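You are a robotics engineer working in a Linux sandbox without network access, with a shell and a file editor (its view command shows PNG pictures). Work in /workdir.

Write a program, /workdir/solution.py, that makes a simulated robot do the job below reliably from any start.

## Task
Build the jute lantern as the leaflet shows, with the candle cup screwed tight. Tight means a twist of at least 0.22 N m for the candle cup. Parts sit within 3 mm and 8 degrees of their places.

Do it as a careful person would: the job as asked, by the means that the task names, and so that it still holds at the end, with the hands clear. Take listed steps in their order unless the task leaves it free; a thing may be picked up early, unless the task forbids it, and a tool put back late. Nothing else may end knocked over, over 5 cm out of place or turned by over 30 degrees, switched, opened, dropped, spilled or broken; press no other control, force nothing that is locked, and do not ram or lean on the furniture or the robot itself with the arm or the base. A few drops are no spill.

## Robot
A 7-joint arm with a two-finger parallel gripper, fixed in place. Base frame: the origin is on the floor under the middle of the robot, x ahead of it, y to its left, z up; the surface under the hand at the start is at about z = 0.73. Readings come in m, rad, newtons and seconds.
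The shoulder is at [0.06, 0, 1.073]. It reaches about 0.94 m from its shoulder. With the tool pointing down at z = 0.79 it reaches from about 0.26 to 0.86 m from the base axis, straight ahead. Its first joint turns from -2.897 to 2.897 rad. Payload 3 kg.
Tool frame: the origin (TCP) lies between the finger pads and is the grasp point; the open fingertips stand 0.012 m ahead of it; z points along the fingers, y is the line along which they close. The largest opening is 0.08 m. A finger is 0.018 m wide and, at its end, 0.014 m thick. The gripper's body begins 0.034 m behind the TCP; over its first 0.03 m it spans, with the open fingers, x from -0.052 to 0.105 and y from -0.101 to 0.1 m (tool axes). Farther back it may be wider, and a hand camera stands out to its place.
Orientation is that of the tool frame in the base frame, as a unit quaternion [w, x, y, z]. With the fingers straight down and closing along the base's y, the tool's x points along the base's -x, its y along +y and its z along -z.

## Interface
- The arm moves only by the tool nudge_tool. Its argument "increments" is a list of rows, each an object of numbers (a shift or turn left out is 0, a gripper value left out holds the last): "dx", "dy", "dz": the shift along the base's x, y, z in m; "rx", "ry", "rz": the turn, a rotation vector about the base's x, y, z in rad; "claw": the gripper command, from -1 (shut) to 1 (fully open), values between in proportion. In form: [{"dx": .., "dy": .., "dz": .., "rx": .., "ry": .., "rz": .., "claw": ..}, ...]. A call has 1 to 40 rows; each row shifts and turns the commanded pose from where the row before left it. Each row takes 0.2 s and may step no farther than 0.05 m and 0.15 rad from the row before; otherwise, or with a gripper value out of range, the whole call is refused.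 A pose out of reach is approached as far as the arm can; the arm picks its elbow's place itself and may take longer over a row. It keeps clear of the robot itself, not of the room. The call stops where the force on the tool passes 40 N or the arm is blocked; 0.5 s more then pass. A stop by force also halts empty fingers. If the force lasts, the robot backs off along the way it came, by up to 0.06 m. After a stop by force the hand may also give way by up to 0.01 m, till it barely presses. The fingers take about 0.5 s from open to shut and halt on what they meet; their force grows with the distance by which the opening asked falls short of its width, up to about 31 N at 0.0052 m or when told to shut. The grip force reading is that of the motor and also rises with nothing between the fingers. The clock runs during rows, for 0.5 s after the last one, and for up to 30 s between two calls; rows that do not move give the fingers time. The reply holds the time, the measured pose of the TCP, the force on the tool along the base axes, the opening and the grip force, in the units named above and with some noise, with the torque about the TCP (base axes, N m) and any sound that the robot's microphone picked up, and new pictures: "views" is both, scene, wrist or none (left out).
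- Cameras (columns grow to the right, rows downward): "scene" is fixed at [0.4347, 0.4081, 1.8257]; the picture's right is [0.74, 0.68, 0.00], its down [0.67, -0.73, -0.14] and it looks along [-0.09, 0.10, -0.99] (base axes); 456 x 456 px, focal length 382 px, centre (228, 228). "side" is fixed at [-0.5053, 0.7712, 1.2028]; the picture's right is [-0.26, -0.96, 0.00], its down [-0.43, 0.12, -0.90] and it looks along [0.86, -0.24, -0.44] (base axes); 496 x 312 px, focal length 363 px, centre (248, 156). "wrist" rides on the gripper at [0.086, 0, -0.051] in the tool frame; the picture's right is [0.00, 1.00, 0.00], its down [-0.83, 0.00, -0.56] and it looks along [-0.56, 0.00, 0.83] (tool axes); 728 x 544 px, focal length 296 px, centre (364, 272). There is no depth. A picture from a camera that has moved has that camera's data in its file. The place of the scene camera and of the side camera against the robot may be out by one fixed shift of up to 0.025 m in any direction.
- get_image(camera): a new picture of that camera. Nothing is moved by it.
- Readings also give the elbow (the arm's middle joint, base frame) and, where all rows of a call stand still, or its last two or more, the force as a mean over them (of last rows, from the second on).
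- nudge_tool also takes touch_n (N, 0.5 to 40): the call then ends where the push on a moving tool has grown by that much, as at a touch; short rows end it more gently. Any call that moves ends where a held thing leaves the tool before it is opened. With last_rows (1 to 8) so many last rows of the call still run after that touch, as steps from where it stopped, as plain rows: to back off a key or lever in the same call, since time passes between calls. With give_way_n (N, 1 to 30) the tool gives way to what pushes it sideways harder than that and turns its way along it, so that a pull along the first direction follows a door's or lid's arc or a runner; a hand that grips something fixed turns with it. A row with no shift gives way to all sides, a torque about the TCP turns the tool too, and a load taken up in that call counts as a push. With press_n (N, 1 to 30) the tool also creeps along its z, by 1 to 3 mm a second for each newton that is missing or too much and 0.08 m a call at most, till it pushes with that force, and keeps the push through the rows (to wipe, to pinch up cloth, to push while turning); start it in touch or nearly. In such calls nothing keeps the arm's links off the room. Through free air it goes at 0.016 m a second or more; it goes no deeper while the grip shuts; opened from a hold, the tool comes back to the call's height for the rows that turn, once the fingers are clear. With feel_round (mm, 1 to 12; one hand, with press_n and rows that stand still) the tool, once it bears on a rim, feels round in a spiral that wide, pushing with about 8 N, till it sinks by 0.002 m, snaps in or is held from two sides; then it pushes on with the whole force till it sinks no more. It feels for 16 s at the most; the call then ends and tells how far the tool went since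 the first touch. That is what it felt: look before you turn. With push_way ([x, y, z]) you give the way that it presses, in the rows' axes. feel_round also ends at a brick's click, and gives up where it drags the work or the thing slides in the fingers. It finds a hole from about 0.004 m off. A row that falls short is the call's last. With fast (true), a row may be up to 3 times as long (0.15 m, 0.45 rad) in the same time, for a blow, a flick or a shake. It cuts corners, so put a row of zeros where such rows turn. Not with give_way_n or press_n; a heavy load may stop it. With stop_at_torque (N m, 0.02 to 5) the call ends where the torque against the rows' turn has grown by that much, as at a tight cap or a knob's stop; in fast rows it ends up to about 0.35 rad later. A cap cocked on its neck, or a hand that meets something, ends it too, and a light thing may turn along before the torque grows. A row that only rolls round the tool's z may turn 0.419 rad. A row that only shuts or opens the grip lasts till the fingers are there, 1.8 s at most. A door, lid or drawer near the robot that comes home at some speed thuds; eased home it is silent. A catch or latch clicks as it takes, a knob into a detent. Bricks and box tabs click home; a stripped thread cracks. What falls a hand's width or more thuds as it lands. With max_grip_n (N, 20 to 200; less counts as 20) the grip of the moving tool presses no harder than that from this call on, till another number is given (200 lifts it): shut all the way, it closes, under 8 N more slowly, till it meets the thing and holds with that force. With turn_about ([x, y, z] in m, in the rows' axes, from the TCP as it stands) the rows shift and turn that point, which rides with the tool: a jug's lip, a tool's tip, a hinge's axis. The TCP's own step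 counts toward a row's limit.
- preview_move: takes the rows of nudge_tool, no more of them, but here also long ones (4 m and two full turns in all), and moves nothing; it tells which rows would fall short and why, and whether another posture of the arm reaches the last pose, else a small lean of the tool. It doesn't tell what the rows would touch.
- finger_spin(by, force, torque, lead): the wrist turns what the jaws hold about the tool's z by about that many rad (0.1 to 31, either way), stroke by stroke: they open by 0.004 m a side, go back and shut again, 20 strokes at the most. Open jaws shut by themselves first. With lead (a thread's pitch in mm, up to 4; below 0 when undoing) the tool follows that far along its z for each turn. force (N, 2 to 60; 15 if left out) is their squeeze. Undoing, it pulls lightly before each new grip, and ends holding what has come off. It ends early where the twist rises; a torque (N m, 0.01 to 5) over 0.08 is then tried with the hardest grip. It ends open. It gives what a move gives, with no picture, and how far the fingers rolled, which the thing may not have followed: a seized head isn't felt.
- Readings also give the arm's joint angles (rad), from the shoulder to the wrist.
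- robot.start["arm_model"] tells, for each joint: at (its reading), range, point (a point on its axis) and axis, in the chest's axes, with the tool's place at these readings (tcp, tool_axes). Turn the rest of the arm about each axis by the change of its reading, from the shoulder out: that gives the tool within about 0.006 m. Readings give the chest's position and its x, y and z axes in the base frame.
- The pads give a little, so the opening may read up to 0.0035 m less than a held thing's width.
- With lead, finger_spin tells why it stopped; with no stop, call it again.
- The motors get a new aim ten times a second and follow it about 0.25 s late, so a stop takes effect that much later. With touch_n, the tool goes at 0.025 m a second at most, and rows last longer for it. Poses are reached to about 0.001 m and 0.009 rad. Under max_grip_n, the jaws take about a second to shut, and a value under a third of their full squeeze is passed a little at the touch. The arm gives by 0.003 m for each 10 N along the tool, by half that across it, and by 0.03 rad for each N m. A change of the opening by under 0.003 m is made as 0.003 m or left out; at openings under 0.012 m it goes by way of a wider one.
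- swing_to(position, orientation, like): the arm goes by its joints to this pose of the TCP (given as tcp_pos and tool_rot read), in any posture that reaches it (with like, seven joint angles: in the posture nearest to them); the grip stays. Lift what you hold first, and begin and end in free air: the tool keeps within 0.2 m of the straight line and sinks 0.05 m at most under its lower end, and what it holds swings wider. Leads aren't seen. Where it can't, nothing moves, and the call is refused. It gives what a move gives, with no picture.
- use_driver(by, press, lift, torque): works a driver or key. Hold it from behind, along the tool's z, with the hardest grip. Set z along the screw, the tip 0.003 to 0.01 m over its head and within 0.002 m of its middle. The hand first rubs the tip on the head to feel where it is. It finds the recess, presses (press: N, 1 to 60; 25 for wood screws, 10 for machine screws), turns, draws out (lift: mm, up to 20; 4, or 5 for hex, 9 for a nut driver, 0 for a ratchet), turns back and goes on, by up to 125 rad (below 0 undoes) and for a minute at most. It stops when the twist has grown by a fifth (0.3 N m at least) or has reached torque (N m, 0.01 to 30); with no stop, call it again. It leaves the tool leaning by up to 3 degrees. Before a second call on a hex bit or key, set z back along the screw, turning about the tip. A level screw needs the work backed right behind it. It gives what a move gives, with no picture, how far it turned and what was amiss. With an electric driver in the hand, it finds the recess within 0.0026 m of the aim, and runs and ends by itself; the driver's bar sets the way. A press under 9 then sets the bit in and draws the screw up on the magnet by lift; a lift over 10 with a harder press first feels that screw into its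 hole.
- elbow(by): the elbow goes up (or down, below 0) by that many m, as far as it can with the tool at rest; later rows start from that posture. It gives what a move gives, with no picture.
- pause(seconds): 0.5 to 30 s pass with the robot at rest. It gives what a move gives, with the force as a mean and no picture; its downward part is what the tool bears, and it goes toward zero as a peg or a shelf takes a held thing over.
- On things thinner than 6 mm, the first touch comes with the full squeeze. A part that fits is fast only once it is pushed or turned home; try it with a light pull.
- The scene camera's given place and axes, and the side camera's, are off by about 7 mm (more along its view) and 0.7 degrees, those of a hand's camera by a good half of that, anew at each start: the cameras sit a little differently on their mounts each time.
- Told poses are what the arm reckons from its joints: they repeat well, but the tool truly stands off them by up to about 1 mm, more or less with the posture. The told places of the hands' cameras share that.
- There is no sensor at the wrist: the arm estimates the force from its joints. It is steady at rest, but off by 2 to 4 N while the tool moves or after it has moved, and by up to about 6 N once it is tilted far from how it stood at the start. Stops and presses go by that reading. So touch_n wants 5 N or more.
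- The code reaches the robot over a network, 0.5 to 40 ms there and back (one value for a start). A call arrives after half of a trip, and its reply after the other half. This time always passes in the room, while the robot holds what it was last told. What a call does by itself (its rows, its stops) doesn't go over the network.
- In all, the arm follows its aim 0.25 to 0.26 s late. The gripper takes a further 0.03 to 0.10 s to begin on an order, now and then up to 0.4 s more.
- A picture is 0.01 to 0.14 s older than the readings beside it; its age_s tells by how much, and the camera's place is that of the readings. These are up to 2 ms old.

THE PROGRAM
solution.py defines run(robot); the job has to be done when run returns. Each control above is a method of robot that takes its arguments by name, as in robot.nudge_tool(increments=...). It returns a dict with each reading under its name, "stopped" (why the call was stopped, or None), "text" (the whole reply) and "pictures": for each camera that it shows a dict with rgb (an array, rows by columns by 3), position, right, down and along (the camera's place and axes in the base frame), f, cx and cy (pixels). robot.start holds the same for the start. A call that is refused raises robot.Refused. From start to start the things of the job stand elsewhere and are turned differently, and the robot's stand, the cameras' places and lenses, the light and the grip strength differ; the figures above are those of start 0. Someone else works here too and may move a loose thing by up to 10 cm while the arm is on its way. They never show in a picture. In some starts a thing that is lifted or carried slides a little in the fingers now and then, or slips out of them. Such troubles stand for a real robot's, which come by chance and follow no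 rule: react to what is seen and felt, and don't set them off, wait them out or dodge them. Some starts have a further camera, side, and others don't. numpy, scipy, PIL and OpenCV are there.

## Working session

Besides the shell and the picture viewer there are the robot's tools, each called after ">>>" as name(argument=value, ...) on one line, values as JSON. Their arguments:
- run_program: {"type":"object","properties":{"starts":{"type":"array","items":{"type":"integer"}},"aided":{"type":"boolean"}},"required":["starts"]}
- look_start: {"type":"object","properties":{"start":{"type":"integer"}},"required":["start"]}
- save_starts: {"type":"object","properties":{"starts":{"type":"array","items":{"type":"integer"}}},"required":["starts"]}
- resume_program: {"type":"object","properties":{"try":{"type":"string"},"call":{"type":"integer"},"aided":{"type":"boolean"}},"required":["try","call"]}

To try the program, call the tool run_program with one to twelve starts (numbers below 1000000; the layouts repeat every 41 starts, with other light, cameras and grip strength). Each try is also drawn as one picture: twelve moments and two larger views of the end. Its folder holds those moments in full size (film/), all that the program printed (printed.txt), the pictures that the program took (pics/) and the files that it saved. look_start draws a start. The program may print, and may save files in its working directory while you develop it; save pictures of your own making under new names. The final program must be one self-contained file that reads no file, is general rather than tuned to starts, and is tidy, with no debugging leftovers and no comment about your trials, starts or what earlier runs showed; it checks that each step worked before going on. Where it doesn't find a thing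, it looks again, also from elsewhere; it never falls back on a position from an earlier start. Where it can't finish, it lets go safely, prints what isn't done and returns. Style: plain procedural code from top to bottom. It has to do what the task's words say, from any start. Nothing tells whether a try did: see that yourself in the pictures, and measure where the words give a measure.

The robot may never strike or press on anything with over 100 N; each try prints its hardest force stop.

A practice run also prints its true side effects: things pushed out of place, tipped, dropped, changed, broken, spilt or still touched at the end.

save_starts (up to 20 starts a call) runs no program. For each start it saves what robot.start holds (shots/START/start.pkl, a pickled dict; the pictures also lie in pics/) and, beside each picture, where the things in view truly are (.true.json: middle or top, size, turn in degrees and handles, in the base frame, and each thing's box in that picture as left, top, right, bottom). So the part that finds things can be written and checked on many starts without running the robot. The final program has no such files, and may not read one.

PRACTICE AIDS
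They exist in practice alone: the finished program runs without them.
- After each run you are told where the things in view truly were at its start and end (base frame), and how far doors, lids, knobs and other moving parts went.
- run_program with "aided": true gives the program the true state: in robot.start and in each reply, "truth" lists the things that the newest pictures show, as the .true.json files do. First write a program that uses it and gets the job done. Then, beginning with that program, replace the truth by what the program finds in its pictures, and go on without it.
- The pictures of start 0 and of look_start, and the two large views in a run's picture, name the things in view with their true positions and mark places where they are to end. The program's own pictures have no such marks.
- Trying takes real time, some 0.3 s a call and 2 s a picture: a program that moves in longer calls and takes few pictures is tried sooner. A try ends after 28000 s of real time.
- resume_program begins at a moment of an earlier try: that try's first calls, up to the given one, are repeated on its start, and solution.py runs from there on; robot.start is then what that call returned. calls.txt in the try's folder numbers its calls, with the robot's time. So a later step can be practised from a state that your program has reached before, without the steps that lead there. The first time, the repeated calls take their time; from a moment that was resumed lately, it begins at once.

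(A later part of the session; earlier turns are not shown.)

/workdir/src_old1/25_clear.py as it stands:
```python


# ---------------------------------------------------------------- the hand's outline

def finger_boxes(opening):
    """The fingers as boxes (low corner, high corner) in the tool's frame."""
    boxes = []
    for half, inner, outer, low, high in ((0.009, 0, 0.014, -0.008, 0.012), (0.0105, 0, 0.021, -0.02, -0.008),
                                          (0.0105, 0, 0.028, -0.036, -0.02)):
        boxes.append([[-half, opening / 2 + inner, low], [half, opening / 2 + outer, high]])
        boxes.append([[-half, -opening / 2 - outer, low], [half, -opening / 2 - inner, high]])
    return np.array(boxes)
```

```bash
cd /workdir && wc -l src/*.py && cat src/10_base.py src/20_shapes.py src/25_clear.py
```

```text
  164 src/10_base.py
  112 src/20_shapes.py
   98 src/25_clear.py
  145 src/30_vision.py
   56 src/35_calib.py
   54 src/40_find.py
  143 src/50_survey.py
  131 src/60_pick.py
  181 src/70_place.py
   57 src/90_run.py
 1141 total
"""Builds the jute lantern: drums and discs, floor, candle cup, candle, four panels, roof."""
from types import SimpleNamespace

import cv2
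import numpy as np
from scipy.ndimage import gaussian_filter1d
from scipy.optimize import least_squares
from scipy.spatial.transform import Rotation

TABLE, BOARD = 0.730, 0.738
ARM = np.array([0.06, 0.0, 1.073])
REACH = 0.703
UP = np.array([0.0, 0.0, 1.0])
FLIP = np.diag([-1.0, 1.0, -1.0])


class Trouble(Exception):
    """A step cannot be done the way it was tried."""


# ---------------------------------------------------------------- poses (4 x 4 matrices)

def turn(vector):
    return Rotation.from_rotvec(vector).as_matrix()


def turn_of(matrix):
    return Rotation.from_matrix(matrix).as_rotvec()


def frame(position, axes=np.eye(3)):
    pose = np.eye(4)
    pose[:3, :3], pose[:3, 3] = axes, position
    return pose


def upright(position, yaw=0.0):
    return frame(position, turn(UP * yaw))


def shifted(pose, by):
    return frame(pose[:3, 3] + by, pose[:3, :3])


def apply(pose, points):
    return np.asarray(points) @ pose[:3, :3].T + pose[:3, 3]


def unit(vectors):
    return vectors / (np.linalg.norm(vectors, axis=-1, keepdims=True) + 1e-12)


def wrap(angle, period=2 * np.pi):
    return (angle + period / 2) % period - period / 2


def bearing(vector):
    return np.arctan2(vector[1], vector[0])


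def heading(angle):
    return np.array([np.cos(angle), np.sin(angle), 0.0])


def lean_of(axis):
    """The shortest turn that takes the vertical to this axis."""
    return unit(np.cross(UP, axis)) * np.arccos(np.clip(axis[2], -1, 1))


def yaw_of(axes):
    return bearing((turn(-lean_of(axes[:, 2])) @ axes)[:, 0])


def hand(yaw, pitch=0.0):
    """Tool axes with the fingers down and the camera looking towards yaw; pitch swings the fingers that way."""
    return turn(UP * yaw) @ turn([0, -pitch, 0]) @ FLIP


# ---------------------------------------------------------------- the arm

def side_of(point):
    return bearing(point - ARM)


def wrist_angle(pose):
    """The hand's yaw against the arm's own direction, counted from the middle of the last joint's range."""
    return wrap(yaw_of(pose[:3, :3] @ FLIP) - side_of(pose[:3, 3]) - 0.8)


def stretch(pose):
    """How far the wrist is from the shoulder when the tool has this pose."""
    arm = pose[:3, 3] - 0.207 * pose[:3, 2] - ARM
    return np.hypot(arm @ pose[:3, 2], np.linalg.norm(np.cross(arm, pose[:3, 2])) - 0.088)


def strain(pose):
    """How awkward a pose is for the arm; above 1 it is out of the question."""
    far, twist = stretch(pose), abs(wrist_angle(pose))
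    return 0.1 * max(0, far - 0.66) / 0.04 + 0.02 * twist ** 2 + (far > REACH) + (twist > 2.5)


def within_reach(pose):
    """The pose, drawn in towards the arm as far as that takes."""
    while stretch(pose) > REACH:
        pose = shifted(pose, -0.003 * unit((pose[:3, 3] - ARM) * [1, 1, 0]))
    return pose


def take_reply(w, reply):
    s, x, y, z = reply["tool_rot"]
    w.reply = reply
    w.tool = frame(reply["tcp_pos"], Rotation.from_quat([x, y, z, s]).as_matrix())
    w.width = reply["grip_width"]
    return reply


def way_between(start, goal, step, turn_step):
    """Poses from start to goal that curve round the arm's base and turn the wrist the way its range allows."""
    ends = [np.r_[side_of(pose[:3, 3]), np.hypot(*(pose[:2, 3] - ARM[:2])), pose[2, 3], wrist_angle(pose),
                  lean_of(-pose[:3, 2])] for pose in (start, goal)]
    change = ends[1] - ends[0]
    length = np.linalg.norm(change[:3] * [max(ends[0][1], ends[1][1]), 1, 1])
    swing = abs(change[0] + change[3]) + np.linalg.norm(change[4:])
    count = int(max(1, np.ceil(length / step), np.ceil(swing / turn_step)))
    return [frame(ARM * [1, 1, 0] + heading(side) * radius + UP * height, turn(lean) @ hand(side + wrist + 0.8))
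            for side, radius, height, wrist, *lean in np.linspace(*ends, count + 1)[1:]]


def claw(opening):
    return float(np.clip(opening / 0.04 - 1, -1, 1))


def follow(w, poses, opening=None, **options):
    """Goes through the poses, one a row; gives the reason if the arm was stopped on its way."""
    rows = [dict(zip(("dx", "dy", "dz", "rx", "ry", "rz"),
                     np.r_[pose[:3, 3] - last[:3, 3], turn_of(pose[:3, :3] @ last[:3, :3].T)].tolist()))
            for last, pose in zip([w.tool] + poses, poses)]
    if opening is not None:
        rows[0]["claw"] = claw(opening)
    for first in range(0, len(rows), 40):
        if take_reply(w, w.robot.nudge_tool(increments=rows[first:first + 40], **options))["stopped"]:
            break
    if w.held and (w.width < w.held.width - 0.003 or "left the tool" in (w.reply["stopped"] or "")):
        name, w.held = w.held.kind.name, None
        raise Trouble(f"the {name} slipped out of the fingers")
    return w.reply["stopped"]


def move(w, goal, step=0.035, **options):
    return follow(w, way_between(w.tool, goal, step, min(0.14, 8 * step)), **options)


def feel(w, goal, step=0.002):
    """Goes slowly to the goal; tells whether it got there without a touch."""
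    return not move(w, goal, step, touch_n=7)


def grip(w, opening):
    take_reply(w, w.robot.nudge_tool(increments=[{"claw": claw(opening)}, {}, {}]))
    return w.width


def at_height(pose, z):
    return shifted(pose, UP * (z - pose[2, 3]))


# ---------------------------------------------------------------- shapes
# An edge sample is a row of five vectors: its point, the edge's direction, the normals of the two faces that
# meet there, and the side on which it is darker (zero if that depends on the background).

def ring(radius, z, face=1, wall=1, dark=0):
    """The rim of a round face that looks up (face 1) or down; wall -1 is a hole's; dark -1 is darker inside."""
    angles = np.linspace(0, 2 * np.pi, int(np.clip(radius * 3000, 20, 80)), endpoint=False)
    out = np.c_[np.cos(angles), np.sin(angles), 0 * angles]
    return np.stack([out * radius + UP * z, np.cross(UP, out), out * 0 + UP * face, out * wall, out * dark], 1)


def line(start, end, first, second, dark=(0, 0, 0)):
    start, end = np.array(start, float), np.array(end, float)
    count = int(np.clip(np.linalg.norm(end - start) / 0.003, 4, 24))
    shares = (np.arange(count) + 0.75) / (count + 0.5)
    return np.array([[start + (end - start) * share, unit(end - start), first, second, dark] for share in shares])


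def around(edges, count=4):
    """The edges, repeated evenly round the vertical."""
    return np.concatenate([edges @ turn(UP * 2 * np.pi * k / count).T for k in range(count)])


def square(half, z, face=1, wall=1, dark=0, length=None):
    length = length or half
    return around(line([half, -length, z], [half, length, z], UP * face, [wall, 0, 0], [dark, 0, 0]))


def posts(half, low, high):
    return around(line([half, half, low], [half, half, high], [1, 0, 0], [0, 1, 0]))


def shape(*edges, barrels=(), light=1.0):
    """Barrels are round walls (radius, from, to) seen by their outline; light weighs brightness against hue."""
    return SimpleNamespace(edges=np.concatenate(edges), barrels=barrels, light=light)


def patch(inner, outer, z):
    """Points spread over a level ring."""
    angles, radii = np.arange(90) * 2.4, np.linspace(inner, outer, 90)
    return np.c_[radii * np.cos(angles), radii * np.sin(angles), 0 * radii + z]


def part(name, form, face, height, radius, paint, hue, grip=0.0, width=0.0, period=0.0, give=1.0):
    """A part has its origin under its middle. face is the height of the edges that show best from above.

    paint are points that show its hue, which is counted from the foot's. It is held at the height grip, where it
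    is width wide, and squeezed by give at the most. period is its symmetry (0: round).
    """
    return SimpleNamespace(name=name, form=form, face=face, height=height, radius=radius, paint=paint,
                           hue=np.array(hue), grip=grip, width=width, period=period, give=give)


def drum(colour, radius, height, hue):
    form = shape(ring(HOLE, height, wall=-1, dark=-1), ring(radius - 0.002, height), ring(radius - 0.0002, 0.0024, -1),
                 barrels=[(radius - 0.0002, 0.0024, height - 0.0024)])
    return part(colour + " drum", form, height, height, radius, patch(0.01, radius - 0.0025, height), hue,
                height - 0.001, 2 * radius, give=0.006)


def panel_form():
    half, thick, top = 0.0378, 0.0025, 0.09
    edges = []
    for side in (-1, 1):
        edges.append(line([-half, side * thick, top], [half, side * thick, top], UP, [0, side, 0]))
        edges.append(line([side * half, -thick, top], [side * half, thick, top], UP, [side, 0, 0]))
        edges.append(line([side * half, -thick, 0], [side * half, thick, 0], -UP, [side, 0, 0]))
        for face in (-1, 1):
            for low, high in ((0, 0.012), (0.081, top)):
                corner = np.array([side * half, face * thick, 0])
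                edges.append(line(corner + UP * low, corner + UP * high, [side, 0, 0], [0, face, 0]))
    return shape(*edges)


def floor_form():
    ends = [line([0.0405, side * 0.0386, RIM], [0.0455, side * 0.0386, RIM], UP, [0, -side, 0], [0, -side, 0])
            for side in (-1, 1)]
    return shape(square(0.052, RIM), square(0.04585, RIM, wall=-1, dark=-1, length=0.037),
                 square(0.0402, RIM, dark=1, length=0.034), square(0.035, RIM, wall=-1, dark=-1),
                 around(np.concatenate(ends)), ring(0.0139, 0.02), square(0.0044, 0.02, wall=-1, dark=-1, length=0.0035))


HOLE, RIM, SLOT = 0.0075, 0.018, 0.043
BASE, SHOULDER, TENON, STUD = 0.024, 0.136, 0.156, 0.166

FOOT = part("foot", shape(ring(0.0647, 0.022), ring(0.0069, 0.022, -1), ring(0.0061, SHOULDER), ring(0.0021, STUD),
                          barrels=[(0.0069, BASE, SHOULDER - 0.001), (0.0029, TENON + 0.001, STUD - 0.002)], light=0.4),
            0.022, STUD, 0.065, patch(0.035, 0.06, 0.022), (0, 0))
SQUARE = shape(posts(0.004, SHOULDER + 0.002, TENON - 0.001), square(0.004, TENON, length=0.0035))
BROWN = drum("brown", 0.029, 0.022, (0.05, 0.02))
RED = drum("red", 0.026, 0.022, (0.21, -0.04))
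YELLOW = drum("yellow", 0.023, 0.020, (0.02, 0.17))
WHITE = drum("white", 0.020, 0.018, (-0.05, -0.09))
DISC = part("walnut disc", shape(ring(HOLE, 0.01, wall=-1, dark=-1), ring(0.014, 0.01), ring(0.016, 0.008),
                                 ring(0.016, 0.002, -1), barrels=[(0.016, 0.002, 0.008)]),
            0.01, 0.01, 0.016, patch(0.009, 0.013, 0.01), (0.05, -0.12), 0.0135, 0.032)
FLOOR = part("floor", floor_form(), RIM, 0.02, 0.052, patch(0.017, 0.033, 0.008), (0.01, 0.03), 0.0215, 0.028, np.pi / 2)
CUP = part("candle cup", shape(ring(0.0187, 0.024, wall=-1), ring(0.0218, 0.024), ring(0.0216, 0.008, -1),
                               barrels=[(0.0217, 0.008, 0.023)]),
           0.024, 0.024, 0.022, patch(0.004, 0.021, 0.024), (0.16, 0.88), 0.02, 0.044)
CANDLE = part("candle", shape(ring(0.0174, 0.04), ring(0.0179, 0.003, -1), barrels=[(0.0179, 0.004, 0.039)]),
              0.04, 0.053, 0.018, patch(0.007, 0.016, 0.04), (-0.1, -0.12), 0.034, 0.036)
PANEL = part("panel", panel_form(), 0.09, 0.09, 0.038, np.linspace([-0.035, 0, 0.09], [0.035, 0, 0.09], 30),
             (0.01, -0.01), 0.075, 0.007, np.pi)
ROOF = part("roof", shape(square(0.054, 0.013), square(0.054, 0, -1), ring(0.0455, 0.016, dark=1), ring(0.006, 0.036),
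                          barrels=[(0.01, 0.023, 0.033)]),
            0.015, 0.036, 0.054, patch(0.02, 0.042, 0.016), (0.01, 0.01), 0.032, 0.02, np.pi / 2)
PEG = part("peg", shape(ring(0.0055, 0.011, dark=1), barrels=[(0.006, 0, 0.01)]), 0.011, 0.011, 0.006,
           patch(0, 0.004, 0.011), (0.1, 0.08))
RINGS = [BROWN, DISC, RED, DISC, YELLOW, DISC, WHITE]


# ---------------------------------------------------------------- keeping the hand clear

BODY = np.array([[[-0.022, -0.103, -0.11], [0.022, 0.103, -0.034]], [[-0.033, -0.103, -0.11], [0.033, 0.103, -0.053]],
                 [[-0.055, -0.03, -0.11], [0.0, 0.03, -0.046]], [[0.072, -0.018, -0.11], [0.109, 0.018, -0.04]],
                 [[0.03, -0.018, -0.11], [0.072, 0.018, -0.063]], [[-0.062, -0.062, -0.3], [0.062, 0.062, -0.1]]])


def finger_boxes(opening):
    """The fingers as boxes (low corner, high corner) in the tool's frame."""
    boxes = []
    for half, outer, low, high in ((0.009, 0.014, -0.008, 0.012), (0.0105, 0.021, -0.02, -0.008),
                                   (0.0105, 0.028, -0.036, -0.02)):
        boxes.append([[-half, opening / 2, low], [half, opening / 2 + outer, high]])
        boxes.append([[-half, -opening / 2 - outer, low], [half, -opening / 2, high]])
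    return np.array(boxes)


def corners(low, high):
    return np.array(np.meshgrid(*zip(low, high))).reshape(3, -1).T


def thing(kind, pose):
    return SimpleNamespace(kind=kind, pose=pose)


def bulk(item):
    """Points all over a thing, down to the table."""
    points = apply(item.pose, np.r_[item.kind.form.edges[::2, 0], item.kind.paint[::3], [UP * item.kind.height]])
    if item.kind is FOOT:
        points = np.r_[points, apply(item.pose, ring(0.007, STUD)[::4, 0])]
    points = np.concatenate([points - UP * drop for drop in np.arange(0, points[:, 2].max() - TABLE, 0.012)])
    points = points[points[:, 2] > TABLE]
    return points[np.unique((points / 0.004).round(), axis=0, return_index=True)[1]]


def obstacles(w, near, but=None):
    """Points on everything known that stands near this place."""
    items = [thing(FOOT, w.foot)] + built(w) + w.loose + w.fixed
    points = np.concatenate([w.leaflet] + [bulk(item) for item in items if item is not but
                                           and np.hypot(*(item.pose[:2, 3] - near[:2])) < 0.3])
    return points[np.hypot(*(points[:, :2] - near[:2]).T) < 0.22]


def built(w):
    """The parts that are on the lantern, with their poses in the room."""
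    return [thing(item.kind, w.foot @ item.pose) for item in w.built]


def clearance(tool, opening, points):
    """The smallest gap between the hand and the points; below 0 they are inside it."""
    local = apply(np.linalg.inv(tool), points).astype(np.float32)
    boxes = np.r_[BODY, finger_boxes(opening)].astype(np.float32)
    local = local[(np.abs(local - [0.025, 0, -0.14]) < [0.11, 0.125, 0.175]).all(1)]
    return np.maximum(boxes[:, :1] - local, local - boxes[:, 1:]).max(2).min(initial=0.02)


def lifted_clear(w, pose, opening, also=()):
    """The pose, within reach and raised until the hand is clear of everything."""
    points = np.concatenate([obstacles(w, pose[:3, 3])] + [bulk(item) for item in also])
    while clearance(within_reach(pose), opening, points) < 0.012:
        pose = shifted(pose, UP * 0.005)
    return within_reach(pose)


def go(w, goal, **options):
    if move(w, goal, **options):
        raise Trouble("the arm met something on its way")


def travel(w, goal, opening=None):
    """Goes to the goal: straight if that is near and free, else up, over everything and down."""
    way = way_between(w.tool, goal, 0.01, 0.1)
    points = obstacles(w, goal[:3, 3]) if len(way) < 12 and not w.held else None
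    if points is None or min(clearance(pose, max(opening or 0, w.width), points) for pose in way) < 0.008:
        top = max([TABLE + STUD] + [item.pose[2, 3] + item.kind.height for item in built(w)])
        hang = max(0.02, w.tool[2, 3] - (w.tool @ w.held.pose)[2, 3]) if w.held else 0.02
        height = max(top + hang + 0.025, min(w.tool[2, 3], goal[2, 3]))
        if w.tool[2, 3] < height - 0.002:
            go(w, within_reach(at_height(w.tool, height)), step=0.025)
        go(w, within_reach(at_height(goal, max(height, goal[2, 3]))), opening=opening)
        mend_posture(w)
    go(w, goal, step=0.025, opening=opening)


def mend_posture(w):
    """Brings the elbow back on top if it has wandered to the side."""
    joints = w.reply["joint angles"]
    if abs(joints[2]) > 0.8 and not w.held:
        side = side_of(w.tool[:3, 3])
        like = [side, joints[1] * np.cos(joints[2]), 0.0, joints[3], 0.0, joints[5], -0.8 - wrist_angle(w.tool)]
        go(w, within_reach(at_height(w.tool, max(w.tool[2, 3], 1.08))))
        try:
            take_reply(w, w.robot.swing_to(position=w.reply["tcp_pos"], orientation=w.reply["tool_rot"],
                                           like=[float(angle) for angle in like]))
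        except w.robot.Refused:
            take_reply(w, w.robot.elbow(by=0.2))
```

```bash
cd /workdir && cat src/30_vision.py src/35_calib.py src/40_find.py
```

```text
# ---------------------------------------------------------------- pictures

def camera_axes(picture):
    left, _, right = np.linalg.svd(np.array([picture["right"], picture["down"], picture["along"]]).T)
    return left @ right


def snap(w):
    """A picture from the hand's camera, taken at rest."""
    picture = take_reply(w, w.robot.nudge_tool(increments=[{}], views="wrist"))["pictures"]["wrist"]
    return make_view(w, picture)


def make_view(w, picture):
    """The picture with the poses of tool and camera, and with a mask of what the hand leaves free."""
    tool = frame(w.tool[:3, 3], camera_axes(picture) @ w.told_mount[:3, :3].T)
    rgb = picture["rgb"].astype(np.float32)
    view = SimpleNamespace(rgb=rgb, tool=tool, camera=tool @ w.mount, f=picture["f"],
                           centre=np.array([picture["cx"], picture["cy"]]) - 0.5)
    view.free = np.zeros(rgb.shape[:2], np.uint8)
    view.free[3:int(project(view, apply(tool, [0.022, 0, -0.033]))[1]), 3:-3] = 255
    for low, high in finger_boxes(w.width):
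        cover(view, apply(tool, corners(low - 0.002, high + 0.001)))
    return view


def cover(view, points):
    """Takes the area that these points span out of the picture's mask."""
    if apply(np.linalg.inv(view.camera), points)[:, 2].min() > 0.005:
        hull = cv2.convexHull(project(view, points).round().astype(np.int32))
        cv2.fillConvexPoly(view.free, hull, 0)
        cv2.polylines(view.free, [hull], True, 0, 7)


def without(view, items):
    """A copy of the view in which these things are masked out."""
    view = SimpleNamespace(**{**vars(view), "free": view.free.copy()})
    for item in items:
        cover(view, apply(item.pose, np.r_[item.kind.form.edges[:, 0], [UP * item.kind.height]]))
    return view


def project(view, points):
    local = (np.asarray(points) - view.camera[:3, 3]) @ view.camera[:3, :3]
    return local[..., :2] / np.maximum(local[..., 2:], 1e-3) * view.f + view.centre


def sample(image, pixels, how=cv2.INTER_LINEAR):
    grid = np.clip(pixels, -99, 9999).astype(np.float32).reshape(len(pixels), -1, 2)
    values = cv2.remap(image, grid[..., 0], grid[..., 1], how, borderMode=cv2.BORDER_REPLICATE)
    return values.reshape(pixels.shape[:-1] + image.shape[2:])


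def in_sight(view, pixels):
    return sample(view.free, pixels, cv2.INTER_NEAREST) > 0


def outline(view, form, pose):
    """The shape's edge samples that face the camera: points, pixels, normals in the picture and darker sides."""
    eye = apply(np.linalg.inv(pose), view.camera[:3, 3])
    edges = [form.edges]
    for radius, low, high in form.barrels:
        if np.hypot(*eye[:2]) > 1.5 * radius:
            for side in (-1, 1):
                rim = heading(bearing(eye) + side * np.arccos(radius / np.hypot(*eye[:2]))) * radius
                edges.append(line(rim + UP * low, rim + UP * high, unit(eye - rim), unit(eye - rim)))
    edges = np.concatenate(edges)
    sight = unit(eye - edges[:, 0])
    edges = edges[((edges[:, 2:4] * sight[:, None]).sum(2).max(1) > 0.05)
                  & (np.abs((edges[:, 1] * sight).sum(1)) < 0.985)]
    points = apply(pose, edges[:, 0])
    pixels = project(view, points)
    along, dark = (project(view, apply(pose, edges[:, 0] + edges[:, k] * 1e-4)) - pixels for k in (1, 4))
    normals = unit(along)[:, ::-1] * [-1, 1]
    keep = in_sight(view, pixels) if len(pixels) else np.zeros(0, bool)
    return points[keep], pixels[keep], normals[keep], np.sign((dark * normals).sum(1).round(9))[keep]


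def nearest_edges(view, form, pixels, normals, dark, spread):
    """How far along its normal each sample's edge lies in the picture, and how clear that edge is (0 to 1)."""
    blur = np.clip(0.5 * spread, 0.7, 2.5)
    reach = np.ceil(2.5 * spread + 3 * blur)
    steps = np.arange(-reach, reach + 0.1, 0.5)
    across = pixels[:, None] + steps[:, None] * normals[:, None]
    along = (normals[:, ::-1] * [-1, 1])[:, None]
    colours = sum(sample(view.rgb, across + along * k, cv2.INTER_CUBIC) for k in np.array([-1.5, 0, 1.5]) * blur) / 3
    mean = colours.mean(1, keepdims=True) + 12
    slope = gaussian_filter1d(colours, 2 * blur, axis=1, order=1) * 3 * blur / np.linalg.norm(mean, axis=2, keepdims=True)
    light = (slope * unit(mean)).sum(2)
    hue = np.linalg.norm(slope - light[..., None] * unit(mean), axis=2)
    strength = np.hypot(light * form.light, hue * 3)
    before, here, after = strength[:, 2:-4], strength[:, 3:-3], strength[:, 4:-2]
    peak = (here >= before) & (here > after) & (light[:, 3:-3] * dark[:, None] <= 0)
    offsets = steps[3:-3] + 0.25 * (after - before) / np.maximum(2 * here - before - after, 1e-9)
    clear = peak * here ** 2 / (here ** 2 + 0.06 ** 2)
    best = (peak * here / (here + 0.15) * np.exp(-0.5 * (offsets / spread) ** 2)).argmax(1)
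    rows = np.arange(len(best))
    return np.where(peak[rows, best], offsets[rows, best], 0), clear[rows, best]


def fit(views, form, pose, slack, spreads=(3, 2, 1.5, 1, 1), mount_slack=None):
    """Moves the shape until its edges lie on those in the pictures.

    slack tells how far it may shift along and turn about its own axes. With mount_slack the camera's seat on
    the hand is fitted as well. Gives the pose and the share of the edges that were found.
    """
    slack = np.r_[slack, np.zeros(6) if mount_slack is None else mount_slack]
    total, found = np.zeros(12), 0.0
    for spread in spreads:
        slopes, offsets, clears = [np.zeros((0, 12))], [[]], [[]]
        for view in views:
            points, pixels, normals, dark = outline(view, form, pose)
            if len(points):
                offset, clear = nearest_edges(view, form, pixels, normals, dark, spread)
                local = apply(np.linalg.inv(view.camera), points)
                pull = np.c_[normals * view.f, -((pixels - view.centre) * normals).sum(1)] / local[:, 2:]
                own = pull @ view.camera[:3, :3].T @ pose[:3, :3]
                arms = apply(np.linalg.inv(pose), points)
                slopes.append(np.c_[own, np.cross(arms, own), -pull, -np.cross(local, pull)] * slack)
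                offsets.append(offset)
                clears.append(clear)
        slopes, offsets, clears = np.concatenate(slopes), np.concatenate(offsets), np.concatenate(clears)
        if len(offsets) < 12:
            return pose, 0.0
        step = np.zeros(12)
        for scale in (1.0, 0.7, 0.5, 0.4):
            weights = clears / (1 + ((offsets - slopes @ step) / (scale * spread)) ** 2) / spread ** 2
            step = np.linalg.solve((slopes.T * weights) @ slopes + np.eye(12), (slopes.T * weights) @ offsets - total)
        total += step
        found = np.mean(clears * np.exp(-((offsets - slopes @ step) / 0.9) ** 2))
        step = step * slack
        pose = pose @ frame(step[:3], turn(step[3:6]))
        for view in views:
            view.camera = view.camera @ frame(step[6:9], turn(step[9:]))
    return pose, found


def from_above(view, centre, half, scale):
    """The picture as a map of the level plane through centre: colours, what is in sight, and the map's points."""
    steps = np.arange(-half, half, scale)
    points = np.dstack(np.meshgrid(steps, steps) + (np.zeros((len(steps), len(steps))),)) + centre
    pixels = project(view, points)
    return sample(view.rgb, pixels, cv2.INTER_CUBIC).clip(0), in_sight(view, pixels), points


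# ---------------------------------------------------------------- the camera's seat, and the leaflet

def features(view, centre):
    """Distinct spots of the picture: their directions in the camera's axes, and what they look like."""
    colours, seen, points = from_above(view, centre, 0.4, 0.0008)
    grey = np.log(colours.mean(2) + 20)
    grey = np.clip(128 + 160 * (grey - cv2.GaussianBlur(grey, (0, 0), 12)), 0, 255).astype(np.uint8)
    finder = cv2.SIFT_create(1200, contrastThreshold=0.03, enable_precise_upscale=True)
    spots, looks = finder.detectAndCompute(grey, cv2.erode(seen.astype(np.uint8), np.ones((9, 9))))
    places = points[0, 0] + np.array([spot.pt + (0,) for spot in spots]) * 0.0008
    return unit(apply(np.linalg.inv(view.camera), places)), looks


def sight_lines(cameras, pairs):
    """For spots seen in two pictures: the two cameras' places and the two directions."""
    first, second = cameras[pairs[:, 0].astype(int)], cameras[pairs[:, 1].astype(int)]
    return (first[:, :3, 3], np.einsum("nij,nj->ni", first[:, :3, :3], pairs[:, 2:5]),
            second[:, :3, 3], np.einsum("nij,nj->ni", second[:, :3, :3], pairs[:, 5:8]))


def misses(cameras, pairs):
    """The angle by which each pair of sight lines fails to meet."""
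    here, one, there, other = sight_lines(cameras, pairs)
    base = there - here
    return (np.cross(one, other) * base).sum(1) / np.linalg.norm(np.c_[np.cross(one, base), np.cross(other, base)], axis=1)


def calibrate(w, views, centre):
    """Finds the camera's seat that makes the pictures agree; gives the points in space that they share."""
    spots = [features(view, centre) for view in views]
    pairs = np.array([[i, j, *spots[i][0][best.queryIdx], *spots[j][0][best.trainIdx]]
                      for i in range(len(views)) for j in range(i)
                      for best, second in cv2.BFMatcher().knnMatch(spots[i][1], spots[j][1], k=2)
                      if best.distance < 0.75 * second.distance])
    cameras = np.array([view.camera for view in views])
    pairs = pairs[np.abs(misses(cameras, pairs)) < 0.06]

    def errors(change):
        return np.r_[misses(cameras @ frame(change[:3], turn(change[3:])), pairs), change * 0.15]

    change = np.zeros(6)
    for scale in (0.01, 0.003, 0.0013):
        change = least_squares(errors, change, loss="cauchy", f_scale=scale, x_scale=0.003).x
    correction = frame(change[:3], turn(change[3:]))
    pairs = pairs[np.abs(misses(cameras @ correction, pairs)) < 0.002]
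    if len(pairs) < 150:
        raise Trouble("the hand's pictures do not agree with each other")
    w.mount = w.mount @ correction
    for view in views:
        view.camera = view.tool @ w.mount
    here, one, there, other = sight_lines(cameras @ correction, pairs)
    across = np.cross(one, other)
    points = here + one * ((np.cross(there - here, other) * across).sum(1) / (across ** 2).sum(1))[:, None]
    return points[np.linalg.norm(across, axis=1) > 0.12]


# ---------------------------------------------------------------- finding parts

def scan(view, kind, centre, half, count):
    """The poses near centre at which the part's top edges match the picture best."""
    scale = 0.001
    colours, seen, points = from_above(view, np.r_[centre[:2], centre[2] + kind.face], half + kind.radius * 1.5, scale)
    colours = cv2.GaussianBlur(colours, (0, 0), 0.8)
    level = cv2.GaussianBlur(colours.mean(2), (0, 0), 4)[..., None] + 15
    slope = (cv2.Sobel(colours, -1, 1, 0) + 1j * cv2.Sobel(colours, -1, 0, 1)) / 8 / level
    grain, rise = (slope ** 2).mean(2), slope.mean(2)
    grain, rise = seen * grain / (np.abs(grain) + 0.025 ** 2), seen * rise / (np.abs(rise) + 0.04)
    image = cv2.GaussianBlur(np.dstack([grain.real, grain.imag, rise.real, rise.imag]).astype(np.float32), (0, 0), 0.7)
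    edges = kind.form.edges[np.abs(kind.form.edges[:, 0, 2] - kind.face) < 0.0035]
    edges = edges[np.abs(edges[:, 1, 2]) < 0.5]
    size = int(kind.radius * 1.5 / scale)
    yaws = np.arange(0, kind.period, 0.07) if kind.period else [0.0]
    scores = []
    for yaw in yaws:
        at, along, dark = ((edges[:, k, 0] + 1j * edges[:, k, 1]) * np.exp(1j * yaw) for k in (0, 1, 4))
        stencil = np.zeros((2 * size + 1, 2 * size + 1, 4), np.float32)
        cells = np.round([at.imag / scale, at.real / scale]).astype(int) + size
        np.add.at(stencil, tuple(cells), -np.c_[(along ** 2).real, (along ** 2).imag, dark.real, dark.imag])
        scores.append(cv2.matchTemplate(image, stencil, cv2.TM_CCORR))
    best = np.max(scores, 0)
    rows, columns = np.nonzero(best == cv2.dilate(best, np.ones((13, 13))))
    order = np.argsort(-best[rows, columns])[:count]
    return [upright(points[i + size, j + size] - UP * kind.face, yaws[np.argmax([s[i, j] for s in scores])])
            for i, j in zip(rows[order], columns[order])]


def hue_of(view, points):
    pixels = project(view, points)
    seen = in_sight(view, pixels)
    if seen.mean() < 0.4:
        return np.full(2, 9.0)
    return -np.diff(np.log(sample(view.rgb, pixels)[seen].mean(0) + 8))


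def likeness(w, view, kind, pose):
    """How well the hue at this pose agrees with the part's (0 to 1)."""
    miss = np.linalg.norm(hue_of(view, apply(pose, kind.paint)) - w.hue - kind.hue)
    return np.exp(-(miss / (0.09 + 0.3 * np.linalg.norm(kind.hue))) ** 3)


def spot(w, view, kind, centre, half, count=10):
    """Where the part may be in this picture, as (score, pose), the likeliest first."""
    found = []
    for pose in scan(view, kind, centre, half, count):
        if likeness(w, view, kind, pose) > 0.1:
            pose, edges = fit([view], kind.form, pose, [0.003, 0.003, 0.001, 0.03, 0.03, 0.05 * bool(kind.period)], (2, 1.5, 1))
            found.append((edges * likeness(w, view, kind, pose), pose))
    return sorted(found, key=lambda entry: -entry[0])
```

```bash
cd /workdir && cat src/50_survey.py src/60_pick.py
```

```text
def look_down(w, point, turn_by, height=0.37):
    """A picture from high over the point, with the hand turned by about this much against the arm."""
    poses = []
    for yaw in side_of(point) + turn_by + np.array([0.0, 0.5, -0.5, 1.0]):
        axes = hand(yaw, -0.35)
        poses.append(frame(point * [1, 1, 0] + UP * (TABLE + height) - 0.03 * heading(yaw) - axes @ w.mount[:3, 3], axes))
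    pose = next((pose for pose in poses if strain(pose) < 1), poses[0])
    travel(w, lifted_clear(w, pose, 0.08), 0.08)
    return snap(w)


def below(view):
    return view.camera[:3, 3] * [1, 1, 0] + UP * TABLE


def find_foot(w):
    """Looks for the round foot with its orange rod, first in the middle of the scene camera's view."""
    scene = w.robot.start["pictures"]["scene"]
    eye, along = np.array(scene["position"]), np.array(scene["along"])
    middle = eye + along * (TABLE - eye[2]) / along[2]
    for aside, turn_by in ((0, 0.0), (0, 1.6), (0.2, 0.8), (-0.2, 0.8), (0, 2.8)):
        view = look_down(w, middle + aside * heading(side_of(middle) + np.pi / 2), turn_by, 0.42)
        found = []
        for pose in scan(view, FOOT, below(view), 0.3, 12):
            pose, edges = fit([view], FOOT.form, pose, [0.004, 0.004, 0.005, 0, 0, 0], (4, 3, 2, 2))
            hue = hue_of(view, apply(pose, FOOT.paint))
            rod = hue_of(view, apply(pose, np.linspace(UP * 0.04, UP * 0.13, 20))) - hue
            if np.linalg.norm(rod - [0.14, 0.18]) < 0.13 and np.linalg.norm(hue - [0.17, 0.25]) < 0.25:
                found.append((edges, pose, hue))
        if found:
            _, pose, w.hue = max(found, key=lambda entry: entry[0])
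            w.foot = at_height(pose, TABLE)
            return view
    raise Trouble("the lantern's foot is nowhere to be seen")


def find_lantern_again(w):
    """Finds the half-built lantern from above, in case it has been moved."""
    kind, seat = (FLOOR, w.built[len(RINGS)].pose) if len(w.built) > len(RINGS) else (FOOT, np.eye(4))
    for turn_by in (0.8, 2.4):
        view = look_down(w, w.foot[:3, 3], turn_by)
        known = w.foot @ seat
        for score, pose in spot(w, view, kind, known[:3, 3], 0.12)[:1]:
            if score > 0.25:
                twist = wrap(yaw_of(pose[:3, :3]) - yaw_of(known[:3, :3]), kind.period) if kind.period else 0.0
                w.foot = upright(pose[:3, 3] * [1, 1, 0] + UP * TABLE, yaw_of(w.foot[:3, :3]) + twist)
                return


def get_bearings(w):
    """Finds the foot, the camera's exact seat and the leaflet."""
    views = [find_foot(w)]
    centre, side = w.foot[:3, 3], side_of(w.foot[:3, 3])
    for aside, turn_by in ((0.18, 0.0), (-0.18, 0.6)):
        views.append(look_down(w, centre + aside * heading(side + np.pi / 2), turn_by))
    for turn_by, back, rise in ((-1, 0.05, 0.06), (0, 0, 0.04), (1, 0.05, 0.06), (1.9, 0, 0.04), (2.8, 0.05, 0.06)):
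        pose = frame(centre + UP * (STUD + rise) + back * heading(side + turn_by), hand(side + turn_by))
        travel(w, lifted_clear(w, pose, 0.08), 0.08)
        views.append(snap(w))
    points = calibrate(w, views, centre + UP * 0.02)
    w.foot, edges = fit(views[3:], FOOT.form, w.foot, [0.01, 0.01, 0.0005, 0, 0, 0], (12, 8, 5, 3, 2, 1.5, 1))
    if edges < 0.15:
        raise Trouble("the foot is not where it seemed to be")
    find_leaflet(w, points)


def find_leaflet(w, points):
    """Fits the leaflet's slope to the points that stand high behind the foot; it also tells how the table runs."""
    w.depth = heading(side_of(w.foot[:3, 3]))
    points = points[(points[:, 2] > TABLE + 0.04) & (points[:, 2] < TABLE + 0.3) & ((points - w.foot[:3, 3]) @ w.depth > 0.1)]
    best, dice = points[:0], np.random.default_rng(0)
    for _ in range(400 * (len(points) > 30)):
        a, b, c = dice.choice(points, 3)
        normal = unit(np.cross(b - a, c - a))
        flat = points[np.abs((points - a) @ normal) < 0.004]
        if 0.25 < abs(normal[2]) < 0.8 and len(flat) > len(best):
            best = flat
    if len(best) > 25:
        normal = np.linalg.svd(best - best.mean(0), full_matrices=False)[2][2]
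        w.depth = unit(-normal * [1, 1, 0] * np.sign(normal[2]))
        along = np.cross(UP, w.depth)
        rise = np.cross(along, normal) / np.cross(along, normal)[2]
        low, high = np.percentile((best - best.mean(0)) @ along, [1, 99])
        w.leaflet = np.array([best.mean(0) + along * u + rise * (z - best[:, 2].mean())
                              for u in np.arange(low - 0.07, high + 0.07, 0.012) for z in np.arange(TABLE, 1.0, 0.01)])


def judge(w, views, kind, pose):
    """Fits a part to all the pictures that show it: its score and its pose."""
    rim = apply(pose, kind.form.edges[::4, 0])
    views = [view for view in views if np.hypot(*(below(view) - pose[:3, 3])[:2]) < 0.3
             and in_sight(view, project(view, rim)).mean() > 0.8]
    if not views:
        return 0.0, pose
    pose, edges = fit(views, kind.form, pose, [0.003, 0.003, 0.002, 0.03, 0.03, 0.05 * bool(kind.period)], (2, 1.5, 1))
    stands = TABLE - 0.004 < pose[2, 3] < BOARD + 0.012
    return edges * stands * max(likeness(w, view, kind, pose) for view in views) * (1 if len(views) > 1 else 0.7), pose


def overlap(first, second):
    """Whether two things would have to stand in each other's place."""
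    spots = [apply(item.pose, item.kind.paint[::3] if item.kind is PANEL else [[0, 0, 0]]) for item in (first, second)]
    room = sum(0.004 if item.kind is PANEL else item.kind.radius for item in (first, second))
    return np.linalg.norm(spots[0][:, None, :2] - spots[1][:, :2], axis=2).min() < room - 0.004


def sort_out(w, views):
    """The loose parts that these pictures show. The plainest kinds come first and are masked for the others."""
    items = []
    for kind in (FLOOR, ROOF, CUP, RED, YELLOW, CANDLE, WHITE, BROWN, PANEL, DISC):
        count = to_do(w, kind)
        bare = [without(view, items) for view in views if count]
        poses = [pose for view in bare
                 for score, pose in spot(w, view, kind, below(view) + UP * (BOARD - TABLE), 0.25, 7 + 3 * count)
                 if score > 0.15]
        for score, pose in sorted((judge(w, bare, kind, pose) for pose in poses), key=lambda entry: -entry[0]):
            taken = [thing(FOOT, w.foot)] + items + [other for other in w.mistaken if other.kind is kind]
            if count and score > 0.2 and not any(overlap(thing(kind, pose), other) for other in taken):
                items.append(thing(kind, pose))
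                count -= 1
    return items


def survey(w, wanted):
    """Looks over both boards, then farther and from other sides, until the wanted part is among those found."""
    along, views = np.cross(UP, w.depth), []
    for stops in (((-0.38, 0, 0.8), (-0.25, 0, 2.4), (0.25, 0, 0.8), (0.38, 0, 2.4)),
                  ((0.3, 0.08, 2.9), (0.3, -0.1, 0), (0, -0.1, 1.6), (-0.3, -0.1, 0), (-0.3, 0.08, 2.9)),
                  ((-0.55, 0, 1.6), (0, 0.08, 2.9), (0.55, 0, 1.6))):
        for aside, back, turn_by in stops:
            view = look_down(w, w.foot[:3, 3] + aside * along + back * w.depth, turn_by)
            views.append(without(view, built(w)))
        w.loose = sort_out(w, views)
        if any(item.kind is wanted for item in w.loose):
            return
    w.mistaken = []
    raise Trouble(f"no {wanted.name} is to be seen")


def to_do(w, kind):
    return sum(other is kind for other in w.plan[len(w.built):])


# ---------------------------------------------------------------- taking a part

def plan_grip(w, item):
    """The best way to hold a part, upright if there is room and reach: the tool's pose in its frame, and the opening."""
    kind, best = item.kind, (9, None, None)
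    points = obstacles(w, item.pose[:3, 3], but=item)
    yaws = np.arange(0, 6.28, {PANEL.name: np.pi, FLOOR.name: np.pi / 4}.get(kind.name, np.pi / 12))
    for pitch in (0, -0.2, 0.2, -0.35, 0.35, -0.5, 0.5, -0.65):
        for yaw in yaws:
            axes = hand(yaw, pitch)
            hold = frame(UP * (kind.grip - 0.008 + 0.009 * abs(np.sin(pitch))) - 0.008 * axes[:, 2], axes)
            tool = item.pose @ hold
            for spare in (0.008,) if kind is FLOOR else (0.016, 0.008):
                cost = strain(tool) + 0.6 * abs(pitch) + 0.5 * max(pitch, 0) + (0.15 + (kind is CUP)) * bool(pitch) - 5 * spare
                if cost < best[0]:
                    room = clearance(tool, kind.width + spare, points)
                    cost += 20 * max(0, 0.01 - room) + 150 * max(0, 0.003 - room)
                    best = min(best, (cost, hold, kind.width + spare), key=lambda entry: entry[0])
    if best[0] > 1.9:
        raise Trouble(f"the hand has no room to take the {kind.name}")
    return best[1:]


def facing(w, axes, point, distance, slant):
    """The tool's pose from which the camera sees the point at this distance, slant off the fingers' direction."""
    return frame(point - axes @ (w.mount[:3, 3] + distance * np.array([-np.sin(slant), 0, np.cos(slant)])), axes)


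def examine(w, item):
    """Measures a part from close by, and the pegs round it. Ends just over it; gives the grip and its opening."""
    kind = item.kind
    hold, opening = plan_grip(w, item)
    pose = facing(w, (item.pose @ hold)[:3, :3], apply(item.pose, UP * kind.face), 0.09 + 1.3 * kind.radius, 0.25)
    travel(w, lifted_clear(w, pose, 0.08), 0.08)
    first = snap(w)
    found = spot(w, first, kind, item.pose[:3, 3], 0.02, 3)
    if not found or found[0][0] < 0.15:
        w.mistaken.append(item)
        raise Trouble(f"the {kind.name} is not where it was seen")
    item.pose = found[0][1]
    bare = without(first, w.loose)
    pegs = spot(w, bare, PEG, at_height(item.pose, BOARD)[:3, 3], kind.radius + 0.04, 8)
    w.fixed += [thing(PEG, pose) for score, pose in pegs if score > 0.3]
    hold, opening = plan_grip(w, item)
    travel(w, lifted_clear(w, shifted(item.pose @ hold, UP * (kind.height - kind.grip + 0.035)), opening), opening)
    slack = [0.003, 0.003, 0.003, 0.05, 0.05, 0.05 * bool(kind.period)]
    item.pose, edges = fit([first, snap(w)], kind.form, item.pose, slack, (6, 4, 3, 2, 1.5, 1, 1))
    if edges < 0.2:
        w.mistaken.append(item)
        raise Trouble(f"the {kind.name} does not look right from close by")
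    if np.linalg.norm(lean_of(item.pose[:3, 2])) < 0.04:
        pivot = apply(item.pose, UP * kind.face)
        item.pose = upright(pivot - UP * kind.face, yaw_of(item.pose[:3, :3]))
    return hold, opening


def pick(w, kind):
    """Takes a part of this kind and lifts it off its place."""
    if not any(item.kind is kind for item in w.loose):
        survey(w, kind)
    item = next(item for item in w.loose if item.kind is kind)
    hold, opening = examine(w, item)
    goal = item.pose @ hold
    go(w, shifted(goal, UP * (kind.height - kind.grip + 0.02)), step=0.01)
    if not (feel(w, shifted(goal, UP * 0.005), 0.003) and feel(w, goal)) and w.tool[2, 3] > goal[2, 3] + 0.0025:
        w.fixed += [thing(PEG, frame(apply(w.tool, [0, side * (opening / 2 + 0.007), 0.012]) - UP * PEG.height))
                    for side in (-1, 1)]
        raise Trouble(f"the fingers touched something beside the {kind.name}")
    before = np.linalg.inv(w.tool) @ item.pose
    if abs(grip(w, max(0.0, kind.width - kind.give)) - kind.width + 0.003) > 0.0045 or w.reply["finger_force"] < 3:
        grip(w, opening)
        raise Trouble(f"the fingers did not close on the {kind.name}")
    w.loose = [other for other in w.loose if other is not item]
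    before[1, 3] -= apply(before, UP * (kind.grip - 0.005))[1]
    w.held = SimpleNamespace(kind=kind, pose=before, width=w.width, opening=opening, home=item.pose)
    seen, w.held.edges = in_fingers(snap(w), kind, before)
    w.held.pose = sideways_from(seen, kind, before)
    w.held.bias = np.linalg.inv(seen) @ w.held.pose
    go(w, shifted(w.tool, UP * 0.025), step=0.005)


def in_fingers(view, kind, guess):
    """Fits the held part from this guess: its pose in the tool's frame, and the share of its edges found."""
    slack = [0.001, 0.001, 0.001, 0.02, 0.02, 0.03 * bool(kind.period)]
    pose, edges = fit([view], kind.form, view.tool @ guess, slack, (5, 3, 2, 1.5, 1, 1))
    return np.linalg.inv(view.tool) @ pose, edges


def sideways_from(seen, kind, known):
    """The known pose, with what one picture tells well taken from the seen one: the shift and turns sideways."""
    axes = turn(turn_of(seen[:3, :3] @ known[:3, :3].T) * [kind is PANEL, 0, 1]) @ known[:3, :3]
    top = apply(known, UP * kind.face) * [1, 0, 1] + apply(seen, UP * kind.face) * [0, 1, 0]
    return frame(top - axes[:, 2] * kind.face, axes)


def check_grip(w, view):
    """Measures how the part sits in the fingers, and searches for it there if it has slid."""
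    held, kind = w.held, w.held.kind
    last = held.pose @ np.linalg.inv(held.bias)
    seen, edges = in_fingers(view, kind, last)
    if edges < 0.85 * held.edges:
        for down in np.arange(0, 0.013, 0.0025):
            for ahead, tilt in ((0, 0), (0.003, 0), (-0.003, 0), (0, 0.1), (0, -0.1)):
                other, more = in_fingers(view, kind, frame([ahead, 0, down], turn([0, tilt, 0])) @ last)
                if more > edges + 0.05:
                    seen, edges = other, more
    if edges < 0.5 * held.edges:
        raise Trouble(f"the {kind.name} sits badly in the fingers")
    seen = seen @ held.bias
    top = apply(held.pose, UP * kind.face)
    slide = np.cross(apply(seen, UP * kind.face) - top, unit(top - w.mount[:3, 3]))[1]
    tilt = turn_of(seen[:3, :3] @ held.pose[:3, :3].T)[1]
    held.pose = seen if abs(slide) > 0.0008 or abs(tilt) > 0.03 else sideways_from(seen, kind, held.pose)


def let_go(w):
    """Opens the fingers and draws the hand off upwards."""
    held, w.held = w.held, None
    grip(w, held.opening)
    go(w, shifted(w.tool, UP * (held.kind.height - held.kind.grip + 0.03)), step=0.01)


def put_back(w):
    """Sets the held part down where it was taken from."""
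    goal = w.held.home @ np.linalg.inv(w.held.pose)
    travel(w, shifted(goal, UP * 0.03))
    feel(w, shifted(goal, -UP * 0.003))
    w.loose.append(thing(w.held.kind, w.held.home))
    let_go(w)
```

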